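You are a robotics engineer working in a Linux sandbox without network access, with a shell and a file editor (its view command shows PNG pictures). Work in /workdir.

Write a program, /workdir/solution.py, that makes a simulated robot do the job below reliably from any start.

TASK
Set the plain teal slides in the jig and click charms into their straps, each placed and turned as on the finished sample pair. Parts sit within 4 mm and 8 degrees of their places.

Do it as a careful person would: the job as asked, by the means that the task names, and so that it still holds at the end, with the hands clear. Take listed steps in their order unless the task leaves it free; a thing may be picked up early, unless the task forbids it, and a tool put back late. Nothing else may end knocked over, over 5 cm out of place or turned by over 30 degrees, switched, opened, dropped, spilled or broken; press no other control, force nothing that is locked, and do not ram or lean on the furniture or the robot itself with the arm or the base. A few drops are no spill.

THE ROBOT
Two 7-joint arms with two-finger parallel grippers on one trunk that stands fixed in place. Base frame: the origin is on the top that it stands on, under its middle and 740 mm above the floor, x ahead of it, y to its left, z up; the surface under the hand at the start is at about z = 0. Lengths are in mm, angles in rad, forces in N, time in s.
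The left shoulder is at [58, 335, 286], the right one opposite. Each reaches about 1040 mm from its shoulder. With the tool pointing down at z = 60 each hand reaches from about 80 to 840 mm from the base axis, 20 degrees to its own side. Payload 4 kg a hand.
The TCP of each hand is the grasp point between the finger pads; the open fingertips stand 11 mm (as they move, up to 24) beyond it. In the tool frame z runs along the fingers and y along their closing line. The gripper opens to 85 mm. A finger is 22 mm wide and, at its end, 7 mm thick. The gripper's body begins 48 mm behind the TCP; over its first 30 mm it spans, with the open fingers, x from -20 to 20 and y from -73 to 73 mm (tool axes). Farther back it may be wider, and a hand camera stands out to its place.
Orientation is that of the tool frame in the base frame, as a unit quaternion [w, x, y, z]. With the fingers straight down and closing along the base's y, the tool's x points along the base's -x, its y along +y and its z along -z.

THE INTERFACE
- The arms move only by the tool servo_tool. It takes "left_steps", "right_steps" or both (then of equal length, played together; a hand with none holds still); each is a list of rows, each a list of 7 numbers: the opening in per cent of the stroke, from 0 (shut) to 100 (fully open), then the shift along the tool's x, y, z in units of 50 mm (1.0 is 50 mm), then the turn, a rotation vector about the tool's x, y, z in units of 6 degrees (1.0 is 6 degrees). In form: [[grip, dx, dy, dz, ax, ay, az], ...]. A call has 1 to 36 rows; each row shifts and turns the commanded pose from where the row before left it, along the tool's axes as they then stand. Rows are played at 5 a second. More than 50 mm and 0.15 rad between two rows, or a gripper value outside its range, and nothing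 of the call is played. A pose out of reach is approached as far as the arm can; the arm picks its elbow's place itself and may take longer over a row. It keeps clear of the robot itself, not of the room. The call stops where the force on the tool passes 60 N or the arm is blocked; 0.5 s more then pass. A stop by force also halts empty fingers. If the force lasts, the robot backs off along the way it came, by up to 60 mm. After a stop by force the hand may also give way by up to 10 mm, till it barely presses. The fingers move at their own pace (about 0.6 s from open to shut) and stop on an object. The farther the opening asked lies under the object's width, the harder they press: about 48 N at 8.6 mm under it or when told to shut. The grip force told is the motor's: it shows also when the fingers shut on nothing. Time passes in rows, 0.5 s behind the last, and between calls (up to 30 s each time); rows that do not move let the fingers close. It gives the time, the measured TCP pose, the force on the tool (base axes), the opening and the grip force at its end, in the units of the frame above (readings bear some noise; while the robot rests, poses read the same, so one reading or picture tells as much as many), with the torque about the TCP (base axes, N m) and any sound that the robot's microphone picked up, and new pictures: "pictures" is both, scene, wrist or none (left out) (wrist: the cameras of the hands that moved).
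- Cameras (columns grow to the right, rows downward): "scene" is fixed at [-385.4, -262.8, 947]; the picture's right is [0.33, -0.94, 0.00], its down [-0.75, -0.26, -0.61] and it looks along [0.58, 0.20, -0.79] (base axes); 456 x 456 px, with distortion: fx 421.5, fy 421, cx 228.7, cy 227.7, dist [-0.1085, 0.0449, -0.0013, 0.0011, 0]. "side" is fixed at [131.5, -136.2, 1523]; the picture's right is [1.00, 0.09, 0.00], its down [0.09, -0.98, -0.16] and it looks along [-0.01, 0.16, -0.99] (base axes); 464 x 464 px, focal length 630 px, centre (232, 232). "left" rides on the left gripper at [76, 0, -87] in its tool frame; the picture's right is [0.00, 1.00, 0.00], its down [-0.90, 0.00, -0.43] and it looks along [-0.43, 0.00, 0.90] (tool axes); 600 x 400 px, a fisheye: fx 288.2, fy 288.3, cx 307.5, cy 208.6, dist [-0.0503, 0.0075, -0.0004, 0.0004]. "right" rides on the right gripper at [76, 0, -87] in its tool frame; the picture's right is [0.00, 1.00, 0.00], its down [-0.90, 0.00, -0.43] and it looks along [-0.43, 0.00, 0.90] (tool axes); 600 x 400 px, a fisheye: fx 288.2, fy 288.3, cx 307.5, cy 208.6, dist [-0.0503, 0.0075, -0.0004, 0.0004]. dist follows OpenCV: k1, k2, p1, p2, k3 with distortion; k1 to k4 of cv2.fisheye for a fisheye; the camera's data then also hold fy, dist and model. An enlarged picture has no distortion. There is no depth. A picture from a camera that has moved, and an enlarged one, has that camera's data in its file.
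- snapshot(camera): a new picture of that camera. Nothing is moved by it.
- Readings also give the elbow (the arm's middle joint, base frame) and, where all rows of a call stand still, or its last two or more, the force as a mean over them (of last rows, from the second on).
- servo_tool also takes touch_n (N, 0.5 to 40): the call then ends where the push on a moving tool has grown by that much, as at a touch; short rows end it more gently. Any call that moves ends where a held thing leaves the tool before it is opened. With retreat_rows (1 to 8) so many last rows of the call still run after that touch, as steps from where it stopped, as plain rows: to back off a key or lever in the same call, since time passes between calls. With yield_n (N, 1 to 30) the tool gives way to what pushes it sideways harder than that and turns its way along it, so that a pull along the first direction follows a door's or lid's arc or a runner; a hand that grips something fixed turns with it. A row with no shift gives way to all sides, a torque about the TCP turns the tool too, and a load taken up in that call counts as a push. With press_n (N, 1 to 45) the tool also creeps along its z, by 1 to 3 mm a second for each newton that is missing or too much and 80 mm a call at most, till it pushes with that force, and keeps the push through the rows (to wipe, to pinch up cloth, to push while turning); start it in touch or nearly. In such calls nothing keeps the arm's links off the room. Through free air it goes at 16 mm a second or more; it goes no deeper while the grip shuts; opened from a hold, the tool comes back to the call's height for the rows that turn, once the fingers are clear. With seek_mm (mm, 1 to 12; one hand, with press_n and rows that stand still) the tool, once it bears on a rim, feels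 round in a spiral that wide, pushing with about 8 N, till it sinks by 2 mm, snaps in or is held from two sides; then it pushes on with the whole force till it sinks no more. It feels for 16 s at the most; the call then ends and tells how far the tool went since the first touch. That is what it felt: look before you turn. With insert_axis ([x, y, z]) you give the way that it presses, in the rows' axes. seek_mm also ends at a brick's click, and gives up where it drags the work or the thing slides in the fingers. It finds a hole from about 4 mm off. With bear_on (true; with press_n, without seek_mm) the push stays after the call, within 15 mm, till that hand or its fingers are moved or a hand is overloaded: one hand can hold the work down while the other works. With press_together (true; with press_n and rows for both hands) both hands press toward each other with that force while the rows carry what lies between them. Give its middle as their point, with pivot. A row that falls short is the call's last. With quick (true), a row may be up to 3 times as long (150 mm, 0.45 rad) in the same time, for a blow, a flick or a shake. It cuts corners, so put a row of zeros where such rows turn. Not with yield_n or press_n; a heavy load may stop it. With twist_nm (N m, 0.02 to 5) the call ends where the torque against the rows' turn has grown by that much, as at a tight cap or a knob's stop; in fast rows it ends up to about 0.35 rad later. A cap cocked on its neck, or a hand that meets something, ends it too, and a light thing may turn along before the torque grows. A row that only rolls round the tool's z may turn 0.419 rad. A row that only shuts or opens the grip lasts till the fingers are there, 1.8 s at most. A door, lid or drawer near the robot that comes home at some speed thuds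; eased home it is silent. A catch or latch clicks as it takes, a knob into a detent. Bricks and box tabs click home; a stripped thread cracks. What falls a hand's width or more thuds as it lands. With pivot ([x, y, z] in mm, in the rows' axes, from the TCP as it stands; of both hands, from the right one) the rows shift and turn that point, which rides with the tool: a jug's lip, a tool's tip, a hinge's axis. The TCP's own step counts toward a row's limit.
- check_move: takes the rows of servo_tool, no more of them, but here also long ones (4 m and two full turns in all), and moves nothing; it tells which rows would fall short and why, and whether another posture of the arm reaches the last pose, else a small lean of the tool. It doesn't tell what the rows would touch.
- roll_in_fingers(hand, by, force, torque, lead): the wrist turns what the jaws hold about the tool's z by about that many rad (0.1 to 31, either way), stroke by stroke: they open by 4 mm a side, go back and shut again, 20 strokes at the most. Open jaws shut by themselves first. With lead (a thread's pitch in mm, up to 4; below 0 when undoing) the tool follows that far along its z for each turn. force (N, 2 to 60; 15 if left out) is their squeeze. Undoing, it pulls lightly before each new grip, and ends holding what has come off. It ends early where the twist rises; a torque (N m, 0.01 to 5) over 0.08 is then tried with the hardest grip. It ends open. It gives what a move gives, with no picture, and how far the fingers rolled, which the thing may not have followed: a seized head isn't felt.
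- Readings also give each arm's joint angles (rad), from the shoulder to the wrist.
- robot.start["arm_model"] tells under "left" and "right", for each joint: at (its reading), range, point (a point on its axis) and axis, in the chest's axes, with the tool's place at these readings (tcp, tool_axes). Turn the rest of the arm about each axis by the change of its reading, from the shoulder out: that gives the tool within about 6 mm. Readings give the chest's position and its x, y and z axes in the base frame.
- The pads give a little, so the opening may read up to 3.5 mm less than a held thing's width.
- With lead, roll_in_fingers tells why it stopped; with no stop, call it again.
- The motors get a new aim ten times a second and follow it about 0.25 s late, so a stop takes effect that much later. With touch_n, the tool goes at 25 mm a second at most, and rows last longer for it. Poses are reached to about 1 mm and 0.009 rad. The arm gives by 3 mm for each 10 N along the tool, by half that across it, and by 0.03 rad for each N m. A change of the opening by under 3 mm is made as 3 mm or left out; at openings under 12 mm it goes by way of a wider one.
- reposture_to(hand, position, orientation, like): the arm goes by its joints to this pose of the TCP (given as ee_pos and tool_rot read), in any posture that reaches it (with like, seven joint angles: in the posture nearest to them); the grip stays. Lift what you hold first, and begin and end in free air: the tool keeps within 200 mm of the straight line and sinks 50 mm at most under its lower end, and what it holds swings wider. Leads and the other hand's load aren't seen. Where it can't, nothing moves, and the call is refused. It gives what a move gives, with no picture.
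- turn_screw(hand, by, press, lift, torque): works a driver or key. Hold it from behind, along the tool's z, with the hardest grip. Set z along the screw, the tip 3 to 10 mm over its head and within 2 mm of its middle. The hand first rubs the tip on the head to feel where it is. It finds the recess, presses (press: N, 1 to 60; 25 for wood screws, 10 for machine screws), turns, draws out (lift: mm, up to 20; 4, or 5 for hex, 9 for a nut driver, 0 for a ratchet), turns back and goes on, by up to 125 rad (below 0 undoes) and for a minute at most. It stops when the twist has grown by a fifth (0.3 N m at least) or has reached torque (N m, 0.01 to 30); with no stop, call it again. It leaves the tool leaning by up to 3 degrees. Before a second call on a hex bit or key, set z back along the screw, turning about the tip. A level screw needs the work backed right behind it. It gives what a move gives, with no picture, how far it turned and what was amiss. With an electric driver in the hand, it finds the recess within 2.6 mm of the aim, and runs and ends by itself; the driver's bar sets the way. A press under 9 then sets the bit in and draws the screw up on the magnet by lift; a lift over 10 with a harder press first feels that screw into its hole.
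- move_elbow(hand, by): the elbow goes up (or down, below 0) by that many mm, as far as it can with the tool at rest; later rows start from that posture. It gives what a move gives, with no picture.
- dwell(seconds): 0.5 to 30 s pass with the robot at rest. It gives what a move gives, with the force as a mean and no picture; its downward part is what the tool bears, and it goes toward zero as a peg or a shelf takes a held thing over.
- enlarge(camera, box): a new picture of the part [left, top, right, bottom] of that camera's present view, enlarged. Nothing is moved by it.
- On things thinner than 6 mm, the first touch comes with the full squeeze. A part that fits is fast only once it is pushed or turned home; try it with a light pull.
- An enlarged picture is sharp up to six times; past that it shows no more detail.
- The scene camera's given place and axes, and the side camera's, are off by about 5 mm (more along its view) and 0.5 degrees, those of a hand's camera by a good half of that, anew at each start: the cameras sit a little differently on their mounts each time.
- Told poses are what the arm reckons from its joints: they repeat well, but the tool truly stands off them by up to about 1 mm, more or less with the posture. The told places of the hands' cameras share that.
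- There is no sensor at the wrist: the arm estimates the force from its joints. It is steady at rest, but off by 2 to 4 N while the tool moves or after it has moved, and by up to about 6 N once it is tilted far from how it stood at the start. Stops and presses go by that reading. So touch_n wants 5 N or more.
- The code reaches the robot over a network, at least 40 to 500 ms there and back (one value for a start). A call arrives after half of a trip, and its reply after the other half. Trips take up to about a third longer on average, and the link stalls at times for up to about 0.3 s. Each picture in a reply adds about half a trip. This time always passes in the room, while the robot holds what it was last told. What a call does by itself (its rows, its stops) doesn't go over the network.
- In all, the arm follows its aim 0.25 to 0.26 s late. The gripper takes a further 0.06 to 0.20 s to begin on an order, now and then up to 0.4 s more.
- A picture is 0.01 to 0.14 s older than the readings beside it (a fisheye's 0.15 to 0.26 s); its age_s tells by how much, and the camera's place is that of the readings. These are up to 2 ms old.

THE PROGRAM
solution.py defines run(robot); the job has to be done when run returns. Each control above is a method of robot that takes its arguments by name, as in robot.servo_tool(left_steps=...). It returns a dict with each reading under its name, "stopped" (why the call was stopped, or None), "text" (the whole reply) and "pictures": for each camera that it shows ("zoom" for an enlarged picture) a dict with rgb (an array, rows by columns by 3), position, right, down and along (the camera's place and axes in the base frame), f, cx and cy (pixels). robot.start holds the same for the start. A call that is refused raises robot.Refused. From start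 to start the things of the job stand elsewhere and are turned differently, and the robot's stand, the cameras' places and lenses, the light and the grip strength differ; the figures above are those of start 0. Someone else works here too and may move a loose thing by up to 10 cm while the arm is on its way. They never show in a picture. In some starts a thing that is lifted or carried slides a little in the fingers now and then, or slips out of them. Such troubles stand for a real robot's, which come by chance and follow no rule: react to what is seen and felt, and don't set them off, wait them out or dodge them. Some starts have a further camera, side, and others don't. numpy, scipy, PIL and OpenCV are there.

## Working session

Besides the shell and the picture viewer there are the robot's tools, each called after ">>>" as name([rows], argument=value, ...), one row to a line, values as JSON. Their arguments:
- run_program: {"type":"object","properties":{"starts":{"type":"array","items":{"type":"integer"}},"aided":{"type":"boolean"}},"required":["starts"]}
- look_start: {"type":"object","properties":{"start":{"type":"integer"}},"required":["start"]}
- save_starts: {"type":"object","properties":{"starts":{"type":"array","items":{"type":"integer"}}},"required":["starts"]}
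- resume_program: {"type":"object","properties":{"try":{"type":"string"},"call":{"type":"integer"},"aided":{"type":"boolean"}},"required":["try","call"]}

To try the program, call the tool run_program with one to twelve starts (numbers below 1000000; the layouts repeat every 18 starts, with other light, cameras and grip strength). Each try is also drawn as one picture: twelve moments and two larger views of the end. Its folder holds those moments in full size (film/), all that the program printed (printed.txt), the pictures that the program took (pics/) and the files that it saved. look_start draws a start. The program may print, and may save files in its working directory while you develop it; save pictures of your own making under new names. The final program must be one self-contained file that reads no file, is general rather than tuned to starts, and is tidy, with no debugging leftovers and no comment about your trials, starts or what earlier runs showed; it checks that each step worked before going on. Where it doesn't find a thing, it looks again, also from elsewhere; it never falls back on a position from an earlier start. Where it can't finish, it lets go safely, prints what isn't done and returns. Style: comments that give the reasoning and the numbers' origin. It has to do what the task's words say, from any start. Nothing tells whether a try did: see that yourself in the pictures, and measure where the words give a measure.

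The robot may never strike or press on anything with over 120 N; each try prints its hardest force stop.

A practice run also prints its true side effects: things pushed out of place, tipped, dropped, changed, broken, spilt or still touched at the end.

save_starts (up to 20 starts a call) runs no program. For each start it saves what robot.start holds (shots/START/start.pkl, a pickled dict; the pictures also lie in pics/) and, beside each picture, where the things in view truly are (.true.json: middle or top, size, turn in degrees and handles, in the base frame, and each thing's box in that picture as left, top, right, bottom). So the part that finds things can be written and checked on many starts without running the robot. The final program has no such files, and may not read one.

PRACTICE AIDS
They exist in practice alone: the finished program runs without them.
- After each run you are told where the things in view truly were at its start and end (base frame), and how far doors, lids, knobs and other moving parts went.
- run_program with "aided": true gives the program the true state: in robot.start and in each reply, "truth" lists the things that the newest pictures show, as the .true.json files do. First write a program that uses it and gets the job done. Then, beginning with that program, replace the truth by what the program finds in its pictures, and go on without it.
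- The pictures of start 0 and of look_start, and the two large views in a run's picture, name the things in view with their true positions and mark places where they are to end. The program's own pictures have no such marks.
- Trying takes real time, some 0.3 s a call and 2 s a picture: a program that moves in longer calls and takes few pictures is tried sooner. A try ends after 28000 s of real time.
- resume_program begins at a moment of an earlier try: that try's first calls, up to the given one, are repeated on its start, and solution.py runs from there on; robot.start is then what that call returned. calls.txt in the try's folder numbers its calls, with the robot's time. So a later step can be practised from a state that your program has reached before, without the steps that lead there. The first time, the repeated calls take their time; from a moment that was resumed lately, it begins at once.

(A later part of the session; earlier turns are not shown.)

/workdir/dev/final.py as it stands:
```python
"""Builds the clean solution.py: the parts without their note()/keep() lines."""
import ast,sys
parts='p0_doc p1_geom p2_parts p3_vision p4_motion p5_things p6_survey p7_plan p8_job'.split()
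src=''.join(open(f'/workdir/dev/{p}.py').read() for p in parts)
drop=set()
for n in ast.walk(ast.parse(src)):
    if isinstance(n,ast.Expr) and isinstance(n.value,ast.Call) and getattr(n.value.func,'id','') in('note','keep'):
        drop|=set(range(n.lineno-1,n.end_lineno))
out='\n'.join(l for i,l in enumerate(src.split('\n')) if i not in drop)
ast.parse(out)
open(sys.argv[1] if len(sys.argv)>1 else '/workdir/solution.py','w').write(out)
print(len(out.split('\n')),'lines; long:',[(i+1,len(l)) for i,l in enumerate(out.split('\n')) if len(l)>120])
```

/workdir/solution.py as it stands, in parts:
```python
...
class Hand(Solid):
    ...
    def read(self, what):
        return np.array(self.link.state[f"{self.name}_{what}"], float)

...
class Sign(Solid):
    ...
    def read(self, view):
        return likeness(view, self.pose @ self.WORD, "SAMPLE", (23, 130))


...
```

```bash
cd /workdir && cp -r dev dev_bak_036 && python dev/final.py && python -m pyflakes solution.py 2>/dev/null; python -c "import ast;ast.parse(open('/workdir/solution.py').read())" && wc -l solution.py && head -40 solution.py
```

```text
2359 lines; long: []
2358 solution.py
"""Sets the plain slides in the jig and clicks charms into their straps as on the sample pair.

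1. The hand cameras are calibrated on their own finger pads.  They then find the jig, the slides,
   the rack, the sign and the loose charms, and read from the sample which charm goes where.
2. Each plain slide is lifted into its pocket; a look has to find it in the middle.
3. Each charm is taken by its head, stood in its hole and pressed with the shut fingertips until
   it is heard to snap.  One that lies on its face or side is taken by the peg and handed over, or
   is turned by way of the rack.
4. At the end the slides' places and their charms are compared with the sample once more.

Every step is checked by a picture, the fingers' gap, a touch or a sound.  After a mishap the
hands are emptied, the thing is looked for again, and the step is planned anew.
"""

import re
from collections import namedtuple
from contextlib import suppress
from functools import cached_property, lru_cache, partial, reduce
from itertools import islice, product

import cv2
import numpy as np
from numpy.lib.stride_tricks import sliding_window_view
from scipy.ndimage import gaussian_filter1d, maximum_filter1d
from scipy.spatial.distance import cdist
from scipy.spatial.transform import Rotation, Slerp

# ---------------------------------------------------------------------------------------------
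# Geometry.  Lengths are in mm.  A pose is a 4 x 4 matrix; most helpers also take stacks of them.
# ---------------------------------------------------------------------------------------------

EX, EY, EZ = np.eye(3)
rad, deg = np.radians, np.degrees


def norm(v):
    return np.linalg.norm(v, axis=-1)


def unit(v):
```

>>> run_program(starts=[100,101,102,103,104,105,106,107,108,109,110,111], aided=false)

```text
start 100: the program ran to its end; ended at 1208 s after 645 calls; force stops 0; side effects: none; picture: runs/037_start100/film.png
truly, at the start (base frame, mm): plain teal left-foot slide middle [421.0, 312.0, 30.0], turned 8.0 degrees; plain teal right-foot slide middle [223.0, 161.0, 30.0], turned 128.0 degrees; star charm middle [81.0, -26.0, 9.0], turned 60.0 degrees; heart charm middle [504.0, -246.0, 8.0], turned -82.0 degrees; fish charm middle [175.0, -168.0, 7.0], turned 104.0 degrees; flower charm middle [142.0, -218.0, 9.0], turned -23.0 degrees; flower charm middle [67.0, -124.0, 9.0], turned -87.0 degrees; star charm middle [346.0, -191.0, 11.0], turned -27.0 degrees; heart charm middle [413.0, -355.0, 11.0], turned 10.0 degrees; fish charm middle [119.0, -275.0, 7.0], turned 160.0 degrees; finished left-foot sample middle [575.0, -2.0, 38.0], turned -90.0 degrees; sample sign middle [584.0, -275.0, 46.0], turned -90.0 degrees; cloud charm middle [415.0, -286.0, 15.0], turned -150.0 degrees; sandal strap middle [485.0, -620.0, 35.0], turned -95.0 degrees; finished right-foot sample middle [575.0, -108.0, 38.0], turned -90.0 degrees; leaf charm middle [365.0, -235.0, 15.0], turned -75.0 degrees
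truly, at the end (base frame, mm): plain teal left-foot slide middle [310.0, -2.0, 39.0], turned -90.0 degrees; plain teal right-foot slide middle [311.0, -109.0, 39.0], turned -90.0 degrees; star charm middle [361.0, -124.0, 70.0], turned 126.0 degrees; heart charm middle [360.0, -16.0, 70.0], turned -90.0 degrees; fish charm middle [325.0, -124.0, 70.0], turned -90.0 degrees; flower charm middle [361.0, -94.0, 70.0], turned 30.0 degrees; flower charm middle [324.0, -16.0, 70.0], turned -31.0 degrees; star charm middle [361.0, 12.0, 70.0], turned -163.0 degrees; heart charm middle [325.0, -94.0, 70.0], turned -90.0 degrees; fish charm middle [324.0, 14.0, 70.0], turned -91.0 degrees
Setback: something slipped out of the right hand.
Setback: the right hand can't reach a pose.
Setback: something slipped out of the right hand.
Setback: something slipped out of the right hand.
Setback: something slipped out of the left hand.
Both slides are finished.

start 101: the program ran to its end; ended at 887 s after 472 calls; force stops 0; side effects: none; picture: runs/037_start101/film.png
truly, at the start (base frame, mm): plain teal left-foot slide middle [322.0, 338.0, 30.0], turned -68.0 degrees; plain teal right-foot slide middle [367.0, 161.0, 30.0], turned -90.0 degrees; star charm middle [444.0, -125.0, 8.0], turned 104.0 degrees; heart charm middle [101.0, -108.0, 8.0], turned 116.0 degrees; fish charm middle [483.0, -342.0, 7.0], turned -40.0 degrees; flower charm middle [472.0, -198.0, 9.0], turned 55.0 degrees; flower charm middle [393.0, -363.0, 9.0], turned -66.0 degrees; star charm middle [201.0, -323.0, 8.0], turned 92.0 degrees; heart charm middle [276.0, -184.0, 13.0], turned 3.0 degrees; fish charm middle [127.0, -48.0, 7.0], turned -87.0 degrees; finished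 left-foot sample middle [575.0, -2.0, 38.0], turned -90.0 degrees; cloud charm middle [415.0, -286.0, 15.0], turned -150.0 degrees; sample sign middle [584.0, -275.0, 46.0], turned -90.0 degrees; sandal strap middle [485.0, -620.0, 35.0], turned -95.0 degrees; finished right-foot sample middle [575.0, -108.0, 38.0], turned -90.0 degrees; leaf charm middle [365.0, -235.0, 15.0], turned -75.0 degrees
truly, at the end (base frame, mm): plain teal left-foot slide middle [309.0, -1.0, 39.0], turned -90.0 degrees; plain teal right-foot slide middle [311.0, -109.0, 39.0], turned -91.0 degrees; star charm middle [361.0, -123.0, 70.0], turned -15.0 degrees; heart charm middle [324.0, -94.0, 70.0], turned -90.0 degrees; fish charm middle [323.0, 14.0, 70.0], turned -92.0 degrees; flower charm middle [361.0, -94.0, 70.0], turned 90.0 degrees; flower charm middle [323.0, -16.0, 70.0], turned -30.0 degrees; star charm middle [358.0, 14.0, 70.0], turned 125.0 degrees; heart charm middle [358.0, -16.0, 70.0], turned -90.0 degrees; fish charm middle [325.0, -124.0, 70.0], turned -91.0 degrees
Setback: the right slide is not where it was.
Both slides are finished.

start 102: the program ran to its end; ended at 2471 s after 1350 calls; force stops 3, the hardest at 60 N; side effects: charm right fish on the floor; picture: runs/037_start102/film.png
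truly, at the start (base frame, mm): plain teal left-foot slide middle [296.0, 173.0, 30.0], turned -90.0 degrees; plain teal right-foot slide middle [284.0, 38.0, 30.0], turned 83.0 degrees; star charm middle [78.0, -191.0, 9.0], turned -73.0 degrees; heart charm middle [15.0, -250.0, 8.0], turned 178.0 degrees; fish charm middle [121.0, -122.0, 7.0], turned 2.0 degrees; flower charm middle [235.0, -288.0, 9.0], turned 121.0 degrees; flower charm middle [438.0, -352.0, 9.0], turned 111.0 degrees; star charm middle [54.0, -438.0, 9.0], turned 158.0 degrees; heart charm middle [228.0, -479.0, 11.0], turned 68.0 degrees; fish charm middle [453.0, -478.0, 7.0], turned 79.0 degrees; finished left-foot sample middle [525.0, -102.0, 38.0], turned -90.0 degrees; cloud charm middle [365.0, -386.0, 15.0], turned -150.0 degrees; sample sign middle [534.0, -375.0, 46.0], turned -90.0 degrees; finished right-foot sample middle [525.0, -208.0, 38.0], turned -90.0 degrees; leaf charm middle [315.0, -335.0, 15.0], turned -75.0 degrees; charm rack middle [265.0, -360.0, 7.0], turned -90.0 degrees
truly, at the end (base frame, mm): plain teal left-foot slide middle [388.0, -270.0, 45.0], turned 160.0 degrees; plain teal right-foot slide middle [259.0, -209.0, 39.0], turned -91.0 degrees; star charm middle [387.0, -324.0, 76.0], turned 159.0 degrees; heart charm middle [272.0, -194.0, 70.0], turned -80.0 degrees; fish charm middle [400.0, -289.0, 74.0], turned 159.0 degrees; flower charm middle [373.0, -279.0, 77.0], turned -20.0 degrees; flower charm middle [24.0, 88.0, 7.0], turned -121.0 degrees; star charm middle [54.0, -438.0, 9.0], turned 158.0 degrees; heart charm middle [361.0, -312.0, 78.0], turned 160.0 degrees; fish charm middle [194.0, -193.0, -731.0], turned 40.0 degrees
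Setback: the left slide is not to be seen in its pocket.
Setback: the flower charm is not where it was.
Setback: the fingers find no room round the star charm.
Setback: the fingers find no room round the star charm.
Setback: the fingers find no room round the star charm.
Setback: the fingers find no room round the star charm.
Setback: the fingers find no room round the star charm.
Setback: the fingers find no room round the star charm.
Setback: something slipped out of the right hand.
Setback: the left hand finds no way.
Setback: the right slide is not where it was.
Setback: the right slide is not where it was.
Setback: the right slide is not where it was.
Setback: the right slide is not to be seen in its pocket.
Setback: the right slide is not where it was.
Setback: the right slide is not where it was.
Setback: the right slide is not where it was.
Setback: the right slide is not where it was.
Setback: the right slide is not where it was.
Setback: the right slide is not where it was.
Setback: the fish charm is not where it was.
Setback: the left hand did not get there (None).
Setback: no fish is to be seen.
Setback: the right slide is not where it was.
Setback: the left slide is not to be seen in its pocket.
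Setback: no hand reaches the left slide.
Setback: no hand reaches the left slide.
Setback: no hand reaches the left slide.
Setback: no hand reaches the left slide.
Setback: no hand reaches the left slide.
Not done: a charm has popped out again; the left slide is not in the jig; the star charm on the right slide is not clicked in; the fish charm on the right slide is not clicked in.

start 103: the program ran to its end; ended at 1178 s after 603 calls; force stops 0; side effects: none; picture: runs/037_start103/film.png
truly, at the start (base frame, mm): plain teal left-foot slide middle [242.0, 385.0, 30.0], turned 92.0 degrees; plain teal right-foot slide middle [222.0, 214.0, 30.0], turned -90.0 degrees; star charm middle [61.0, -241.0, 9.0], turned -117.0 degrees; heart charm middle [285.0, -139.0, 8.0], turned -147.0 degrees; fish charm middle [234.0, -335.0, 7.0], turned -34.0 degrees; flower charm middle [437.0, -197.0, 9.0], turned -132.0 degrees; flower charm middle [101.0, 54.0, 9.0], turned 19.0 degrees; star charm middle [318.0, -289.0, 9.0], turned 93.0 degrees; heart charm middle [58.0, -90.0, 8.0], turned 74.0 degrees; fish charm middle [51.0, -167.0, 7.0], turned 61.0 degrees; finished left-foot sample middle [525.0, 48.0, 38.0], turned -90.0 degrees; finished right-foot sample middle [525.0, -58.0, 38.0], turned -90.0 degrees; sandal strap middle [435.0, -570.0, 35.0], turned -95.0 degrees; sample sign middle [534.0, -225.0, 46.0], turned -90.0 degrees; cloud charm middle [365.0, -236.0, 15.0], turned -150.0 degrees; left-foot massage sole middle [265.0, -495.0, 15.0], turned -92.0 degrees
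truly, at the end (base frame, mm): plain teal left-foot slide middle [260.0, 49.0, 39.0], turned -91.0 degrees; plain teal right-foot slide middle [261.0, -59.0, 39.0], turned -89.0 degrees; star charm middle [312.0, -74.0, 70.0], turned -89.0 degrees; heart charm middle [309.0, 33.0, 70.0], turned -90.0 degrees; fish charm middle [274.0, 64.0, 70.0], turned -92.0 degrees; flower charm middle [274.0, 34.0, 70.0], turned -91.0 degrees; flower charm middle [311.0, -44.0, 70.0], turned -150.0 degrees; star charm middle [309.0, 62.0, 70.0], turned 126.0 degrees; heart charm middle [274.0, -44.0, 70.0], turned -90.0 degrees; fish charm middle [275.0, -74.0, 70.0], turned -89.0 degrees
Setback: the fish charm is not where it was.
Setback: the right hand can't reach a pose.
Setback: the left hand fell short (None).
Both slides are finished.

start 104: the program ran to its end; ended at 859 s after 472 calls; force stops 0; side effects: none; picture: runs/037_start104/film.png
truly, at the start (base frame, mm): plain teal left-foot slide middle [258.0, 350.0, 30.0], turned 45.0 degrees; plain teal right-foot slide middle [249.0, 136.0, 30.0], turned -82.0 degrees; star charm middle [123.0, -259.0, 9.0], turned -46.0 degrees; heart charm middle [504.0, -257.0, 8.0], turned -115.0 degrees; fish charm middle [395.0, -189.0, 7.0], turned 159.0 degrees; flower charm middle [69.0, -64.0, 9.0], turned 20.0 degrees; flower charm middle [193.0, -360.0, 9.0], turned 5.0 degrees; star charm middle [380.0, -357.0, 9.0], turned 162.0 degrees; heart charm middle [124.0, -119.0, 11.0], turned -119.0 degrees; fish charm middle [315.0, -193.0, 9.0], turned -27.0 degrees; sandal strap middle [485.0, -620.0, 35.0], turned -95.0 degrees; left-foot massage sole middle [315.0, -545.0, 15.0],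 turned -92.0 degrees; large red knob middle [372.0, -661.0, 12.0], turned -90.0 degrees; small white knob middle [324.0, -661.0, 11.0], turned -90.0 degrees; ribbed green knob middle [276.0, -661.0, 11.0], turned -90.0 degrees; leaf charm middle [365.0, -235.0, 15.0], turned -75.0 degrees
truly, at the end (base frame, mm): plain teal left-foot slide middle [311.0, -3.0, 39.0], turned -90.0 degrees; plain teal right-foot slide middle [309.0, -108.0, 39.0], turned -90.0 degrees; star charm middle [362.0, 12.0, 70.0], turned -90.0 degrees; heart charm middle [323.0, -94.0, 70.0], turned -90.0 degrees; fish charm middle [325.0, 12.0, 70.0], turned -91.0 degrees; flower charm middle [360.0, -94.0, 70.0], turned 30.0 degrees; flower charm middle [325.0, -18.0, 70.0], turned -30.0 degrees; star charm middle [360.0, -124.0, 70.0], turned -161.0 degrees; heart charm middle [360.0, -18.0, 70.0], turned -90.0 degrees; fish charm middle [324.0, -123.0, 70.0], turned -90.0 degrees
Both slides are finished.

start 105: the program ran to its end; ended at 920 s after 520 calls; force stops 0; side effects: none; picture: runs/037_start105/film.png
truly, at the start (base frame, mm): plain teal left-foot slide middle [322.0, 397.0, 30.0], turned -50.0 degrees; plain teal right-foot slide middle [205.0, 213.0, 30.0], turned -94.0 degrees; star charm middle [113.0, -45.0, 9.0], turned 145.0 degrees; heart charm middle [240.0, -333.0, 8.0], turned 49.0 degrees; fish charm middle [6.0, -100.0, 7.0], turned 73.0 degrees; flower charm middle [84.0, -100.0, 9.0], turned -50.0 degrees; flower charm middle [84.0, 58.0, 9.0], turned 151.0 degrees; star charm middle [63.0, -247.0, 9.0], turned -37.0 degrees; heart charm middle [226.0, -308.0, 11.0], turned 175.0 degrees; fish charm middle [444.0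, -201.0, 7.0], turned 78.0 degrees; sample sign middle [534.0, -225.0, 46.0], turned -90.0 degrees; cloud charm middle [365.0, -236.0, 15.0], turned -150.0 degrees; leaf charm middle [315.0, -185.0, 15.0], turned -75.0 degrees; finished right-foot sample middle [525.0, -58.0, 38.0], turned -90.0 degrees; finished left-foot sample middle [525.0, 48.0, 38.0], turned -90.0 degrees; charm rack middle [265.0, -210.0, 7.0], turned -90.0 degrees
truly, at the end (base frame, mm): plain teal left-foot slide middle [261.0, 46.0, 39.0], turned -90.0 degrees; plain teal right-foot slide middle [259.0, -59.0, 39.0], turned -90.0 degrees; star charm middle [310.0, 61.0, 70.0], turned 127.0 degrees; heart charm middle [273.0, -44.0, 70.0], turned -90.0 degrees; fish charm middle [274.0, -74.0, 70.0], turned -91.0 degrees; flower charm middle [310.0, -45.0, 70.0], turned -31.0 degrees; flower charm middle [275.0, 32.0, 70.0], turned 90.0 degrees; star charm middle [310.0, -73.0, 70.0], turned -18.0 degrees; heart charm middle [311.0, 32.0, 70.0], turned -89.0 degrees; fish charm middle [275.0, 62.0, 70.0], turned -90.0 degrees
Setback: something slipped out of the left hand.
Setback: the fish charm is not where it was.
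Both slides are finished.

start 106: the program ran to its end; ended at 939 s after 481 calls; force stops 0; side effects: none; picture: runs/037_start106/film.png
truly, at the start (base frame, mm): plain teal left-foot slide middle [361.0, 299.0, 30.0], turned 76.0 degrees; plain teal right-foot slide middle [271.0, 132.0, 30.0], turned -69.0 degrees; star charm middle [347.0, -408.0, 9.0], turned 131.0 degrees; heart charm middle [55.0, -197.0, 8.0], turned -139.0 degrees; fish charm middle [431.0, 102.0, 7.0], turned -84.0 degrees; flower charm middle [167.0, -16.0, 9.0], turned -78.0 degrees; flower charm middle [117.0, -118.0, 9.0], turned -74.0 degrees; star charm middle [438.0, -181.0, 9.0], turned -128.0 degrees; heart charm middle [487.0, -244.0, 11.0], turned 156.0 degrees; fish charm middle [416.0, -358.0, 7.0], turned 159.0 degrees; finished left-foot sample middle [575.0, -2.0, 38.0], turned -90.0 degrees; cloud charm middle [415.0, -286.0, 15.0], turned -150.0 degrees; sample sign middle [584.0, -275.0, 46.0], turned -90.0 degrees; leaf charm middle [365.0, -235.0, 15.0], turned -75.0 degrees; finished right-foot sample middle [575.0, -108.0, 38.0], turned -90.0 degrees; charm rack middle [315.0, -260.0, 7.0], turned -90.0 degrees
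truly, at the end (base frame, mm): plain teal left-foot slide middle [310.0, -3.0, 39.0], turned -90.0 degrees; plain teal right-foot slide middle [311.0, -109.0, 39.0], turned -91.0 degrees; star charm middle [361.0, 11.0, 70.0], turned -162.0 degrees; heart charm middle [360.0, -17.0, 70.0], turned -90.0 degrees; fish charm middle [325.0, 13.0, 70.0], turned -91.0 degrees; flower charm middle [324.0, -17.0, 70.0], turned -31.0 degrees; flower charm middle [361.0, -95.0, 70.0], turned -30.0 degrees; star charm middle [361.0, -126.0, 70.0], turned -163.0 degrees; heart charm middle [324.0, -95.0, 70.0], turned -91.0 degrees; fish charm middle [325.0, -124.0, 70.0], turned -91.0 degrees
Setback: the left hand can't reach a pose.
Both slides are finished.

start 107: the program ran to its end; ended at 806 s after 488 calls; force stops 0; side effects: none; picture: runs/037_start107/film.png
truly, at the start (base frame, mm): plain teal left-foot slide middle [307.0, 412.0, 30.0], turned 163.0 degrees; plain teal right-foot slide middle [334.0, 201.0, 30.0], turned -74.0 degrees; star charm middle [463.0, -325.0, 9.0], turned 137.0 degrees; heart charm middle [299.0, -347.0, 8.0], turned -45.0 degrees; fish charm middle [341.0, -278.0, 7.0], turned -28.0 degrees; flower charm middle [138.0, -34.0, 9.0], turned 142.0 degrees; flower charm middle [442.0, -119.0, 7.0], turned 34.0 degrees; star charm middle [307.0, -138.0, 11.0], turned 81.0 degrees; heart charm middle [254.0, -268.0, 14.0], turned 101.0 degrees; fish charm middle [493.0, -189.0, 7.0], turned -160.0 degrees; sandal strap middle [485.0, -570.0, 35.0], turned -95.0 degrees; sample sign middle [584.0, -225.0, 46.0], turned -90.0 degrees; cloud charm middle [415.0, -236.0, 15.0], turned -150.0 degrees; finished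 left-foot sample middle [575.0, 48.0, 38.0], turned -90.0 degrees; left-foot massage sole middle [315.0, -495.0, 15.0], turned -92.0 degrees; leaf charm middle [365.0, -185.0, 15.0], turned -75.0 degrees
truly, at the end (base frame, mm): plain teal left-foot slide middle [310.0, 48.0, 39.0], turned -90.0 degrees; plain teal right-foot slide middle [309.0, -57.0, 39.0], turned -90.0 degrees; star charm middle [361.0, 63.0, 70.0], turned -162.0 degrees; heart charm middle [323.0, -43.0, 70.0], turned -90.0 degrees; fish charm middle [324.0, -72.0, 70.0], turned -91.0 degrees; flower charm middle [325.0, 34.0, 70.0], turned 151.0 degrees; flower charm middle [360.0, -43.0, 70.0], turned 90.0 degrees; star charm middle [360.0, -73.0, 70.0], turned -161.0 degrees; heart charm middle [360.0, 34.0, 70.0], turned -89.0 degrees; fish charm middle [325.0, 64.0, 70.0], turned -91.0 degrees
Setback: something slipped out of the right hand.
Both slides are finished.

start 108: the program ran to its end; ended at 960 s after 472 calls; force stops 0; side effects: none; picture: runs/037_start108/film.png
truly, at the start (base frame, mm): plain teal left-foot slide middle [387.0, 458.0, 30.0], turned 146.0 degrees; plain teal right-foot slide middle [234.0, 222.0, 30.0], turned -100.0 degrees; star charm middle [66.0, -211.0, 9.0], turned -134.0 degrees; heart charm middle [290.0, -289.0, 8.0], turned -41.0 degrees; fish charm middle [163.0, -286.0, 7.0], turned -37.0 degrees; flower charm middle [457.0, -95.0, 9.0], turned 46.0 degrees; flower charm middle [351.0, -90.0, 9.0], turned -42.0 degrees; star charm middle [247.0, -239.0, 9.0], turned -37.0 degrees; heart charm middle [155.0, -52.0, 11.0], turned -153.0 degrees; fish charm middle [190.0, -91.0, 7.0], turned -72.0 degrees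; finished left-foot sample middle [575.0, 98.0, 38.0], turned -90.0 degrees; finished right-foot sample middle [575.0, -8.0, 38.0], turned -90.0 degrees; cloud charm middle [415.0, -186.0, 15.0], turned -150.0 degrees; leaf charm middle [365.0, -135.0, 15.0], turned -75.0 degrees; charm rack middle [315.0, -160.0, 7.0], turned -90.0 degrees; sample sign middle [584.0, -175.0, 46.0], turned -90.0 degrees
truly, at the end (base frame, mm): plain teal left-foot slide middle [311.0, 97.0, 39.0], turned -90.0 degrees; plain teal right-foot slide middle [309.0, -9.0, 39.0], turned -91.0 degrees; star charm middle [360.0, -25.0, 70.0], turned -91.0 degrees; heart charm middle [360.0, 83.0, 70.0], turned -89.0 degrees; fish charm middle [324.0, -24.0, 70.0], turned -93.0 degrees; flower charm middle [325.0, 83.0, 70.0], turned 89.0 degrees; flower charm middle [360.0, 5.0, 70.0], turned -91.0 degrees; star charm middle [360.0, 113.0, 70.0], turned 53.0 degrees; heart charm middle [323.0, 6.0, 70.0], turned -90.0 degrees; fish charm middle [325.0, 113.0, 70.0], turned -93.0 degrees
Setback: the fish charm is not where it was.
Both slides are finished.

start 109: the program ran to its end; ended at 943 s after 540 calls; force stops 0; side effects: none; picture: runs/037_start109/film.png
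truly, at the start (base frame, mm): plain teal left-foot slide middle [450.0, 600.0, 30.0], turned -92.0 degrees; plain teal right-foot slide middle [312.0, 437.0, 30.0], turned 74.0 degrees; star charm middle [145.0, -2.0, 9.0], turned 122.0 degrees; heart charm middle [50.0, 192.0, 8.0], turned -43.0 degrees; fish charm middle [503.0, 38.0, 7.0], turned -136.0 degrees; flower charm middle [24.0, 83.0, 9.0], turned 157.0 degrees; flower charm middle [230.0, 115.0, 8.0], turned 127.0 degrees; star charm middle [375.0, -111.0, 9.0], turned 142.0 degrees; heart charm middle [157.0, 311.0, 8.0], turned 8.0 degrees; fish charm middle [334.0, -59.0, 7.0], turned -150.0 degrees; cloud charm middle [415.0, 14.0, 15.0], turned -150.0 degrees; leaf charm middle [365.0, 65.0, 15.0], turned -75.0 degrees; charm rack middle [315.0, 40.0, 7.0], turned -90.0 degrees; sample sign middle [584.0, 25.0, 46.0], turned -90.0 degrees; finished right-foot sample middle [575.0, 192.0, 38.0], turned -90.0 degrees; left-foot massage sole middle [315.0, -245.0, 15.0], turned -92.0 degrees
truly, at the end (base frame, mm): plain teal left-foot slide middle [310.0, 295.0, 39.0], turned -90.0 degrees; plain teal right-foot slide middle [310.0, 193.0, 39.0], turned -90.0 degrees; star charm middle [361.0, 309.0, 70.0], turned -162.0 degrees; heart charm middle [360.0, 281.0, 70.0], turned -90.0 degrees; fish charm middle [324.0, 178.0, 70.0], turned -90.0 degrees; flower charm middle [325.0, 281.0, 70.0], turned 29.0 degrees; flower charm middle [360.0, 208.0, 70.0], turned 30.0 degrees; star charm middle [359.0, 177.0, 70.0], turned 126.0 degrees; heart charm middle [323.0, 207.0, 70.0], turned -90.0 degrees; fish charm middle [325.0, 310.0, 70.0], turned -92.0 degrees
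Setback: the fingers met something 5.9 mm short of the heart charm.
Both slides are finished.

start 110: the program ran to its end; ended at 1017 s after 558 calls; force stops 0; side effects: none; picture: runs/037_start110/film.png
truly, at the start (base frame, mm): plain teal left-foot slide middle [217.0, 525.0, 30.0], turned -46.0 degrees; plain teal right-foot slide middle [259.0, 328.0, 30.0], turned -107.0 degrees; star charm middle [151.0, 130.0, 9.0], turned 128.0 degrees; heart charm middle [269.0, 15.0, 9.0], turned -1.0 degrees; fish charm middle [378.0, 7.0, 11.0], turned -12.0 degrees; flower charm middle [429.0, 8.0, 9.0], turned 124.0 degrees; flower charm middle [84.0, -42.0, 9.0], turned -9.0 degrees; star charm middle [339.0, -211.0, 9.0], turned -50.0 degrees; heart charm middle [189.0, -139.0, 11.0], turned 3.0 degrees; fish charm middle [359.0, -149.0, 7.0], turned 145.0 degrees; leaf charm middle [365.0, -35.0, 15.0], turned -75.0 degrees; cloud charm middle [415.0, -86.0, 15.0], turned -150.0 degrees; charm rack middle [315.0, -60.0, 7.0], turned -90.0 degrees; sample sign middle [584.0, -75.0, 46.0], turned -90.0 degrees; finished right-foot sample middle [575.0, 92.0, 38.0], turned -90.0 degrees; finished left-foot sample middle [575.0, 198.0, 38.0], turned -90.0 degrees
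truly, at the end (base frame, mm): plain teal left-foot slide middle [310.0, 199.0, 39.0], turned -91.0 degrees; plain teal right-foot slide middle [310.0, 91.0, 39.0], turned -90.0 degrees; star charm middle [360.0, 213.0, 70.0], turned 125.0 degrees; heart charm middle [360.0, 184.0, 70.0], turned -90.0 degrees; fish charm middle [325.0, 214.0, 70.0], turned -91.0 degrees; flower charm middle [325.0, 184.0, 70.0], turned 149.0 degrees; flower charm middle [360.0, 106.0, 70.0], turned -91.0 degrees; star charm middle [360.0, 77.0, 70.0], turned -18.0 degrees; heart charm middle [323.0, 106.0, 70.0], turned -90.0 degrees; fish charm middle [324.0, 76.0, 70.0], turned -90.0 degrees
Setback: something slipped out of the right hand.
Setback: something slipped out of the right hand.
Setback: something slipped out of the right hand.
Setback: something slipped out of the right hand.
Setback: something slipped out of the left hand.
Setback: the left slide is not where it was.
Both slides are finished.

start 111: the program ran to its end; ended at 910 s after 505 calls; force stops 0; side effects: none; picture: runs/037_start111/film.png
truly, at the start (base frame, mm): plain teal left-foot slide middle [345.0, 476.0, 30.0], turned -168.0 degrees; plain teal right-foot slide middle [325.0, 211.0, 30.0], turned 82.0 degrees; star charm middle [139.0, -255.0, 9.0], turned 39.0 degrees; heart charm middle [141.0, 4.0, 8.0], turned -39.0 degrees; fish charm middle [268.0, -88.0, 7.0], turned 31.0 degrees; flower charm middle [462.0, -244.0, 9.0], turned 136.0 degrees; flower charm middle [243.0, -253.0, 9.0], turned -118.0 degrees; star charm middle [412.0, -92.0, 10.0], turned -1.0 degrees; heart charm middle [475.0, -121.0, 11.0], turned 50.0 degrees; fish charm middle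 [87.0, -207.0, 7.0], turned 126.0 degrees; cloud charm middle [415.0, -186.0, 15.0], turned -150.0 degrees; sample sign middle [584.0, -175.0, 46.0], turned -90.0 degrees; sandal strap middle [485.0, -520.0, 35.0], turned -95.0 degrees; left-foot massage sole middle [315.0, -445.0, 15.0], turned -92.0 degrees; leaf charm middle [365.0, -135.0, 15.0], turned -75.0 degrees; charm rack middle [315.0, -160.0, 7.0], turned -90.0 degrees
truly, at the end (base frame, mm): plain teal left-foot slide middle [310.0, 96.0, 39.0], turned -91.0 degrees; plain teal right-foot slide middle [311.0, -8.0, 39.0], turned -90.0 degrees; star charm middle [361.0, 112.0, 70.0], turned -19.0 degrees; heart charm middle [360.0, 81.0, 70.0], turned -91.0 degrees; fish charm middle [325.0, -23.0, 70.0], turned -92.0 degrees; flower charm middle [324.0, 82.0, 70.0], turned -151.0 degrees; flower charm middle [362.0, 6.0, 70.0], turned -89.0 degrees; star charm middle [362.0, -24.0, 70.0], turned -162.0 degrees; heart charm middle [325.0, 6.0, 70.0], turned -90.0 degrees; fish charm middle [325.0, 111.0, 70.0], turned -92.0 degrees
Both slides are finished.
```

```bash
cd /workdir && cp solution.py data/solution_037.py; cat runs/037_start102/printed.txt | head -5; grep -n -E "heard|stopped" runs/037_start102/calls.txt | cut -c1-220 | head -60; head -5 runs/037_start102/calls.txt | cut -c1-300
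```

```text
Setback: the left slide is not to be seen in its pocket.
Setback: the flower charm is not where it was.
Setback: the fingers find no room round the star charm.
Setback: the fingers find no room round the star charm.
Setback: the fingers find no room round the star charm.
1 0.1 s snapshot
2 0.4 s snapshot
3 0.7 s check_move
4 4.0 s servo_tool
5 4.2 s check_move
```

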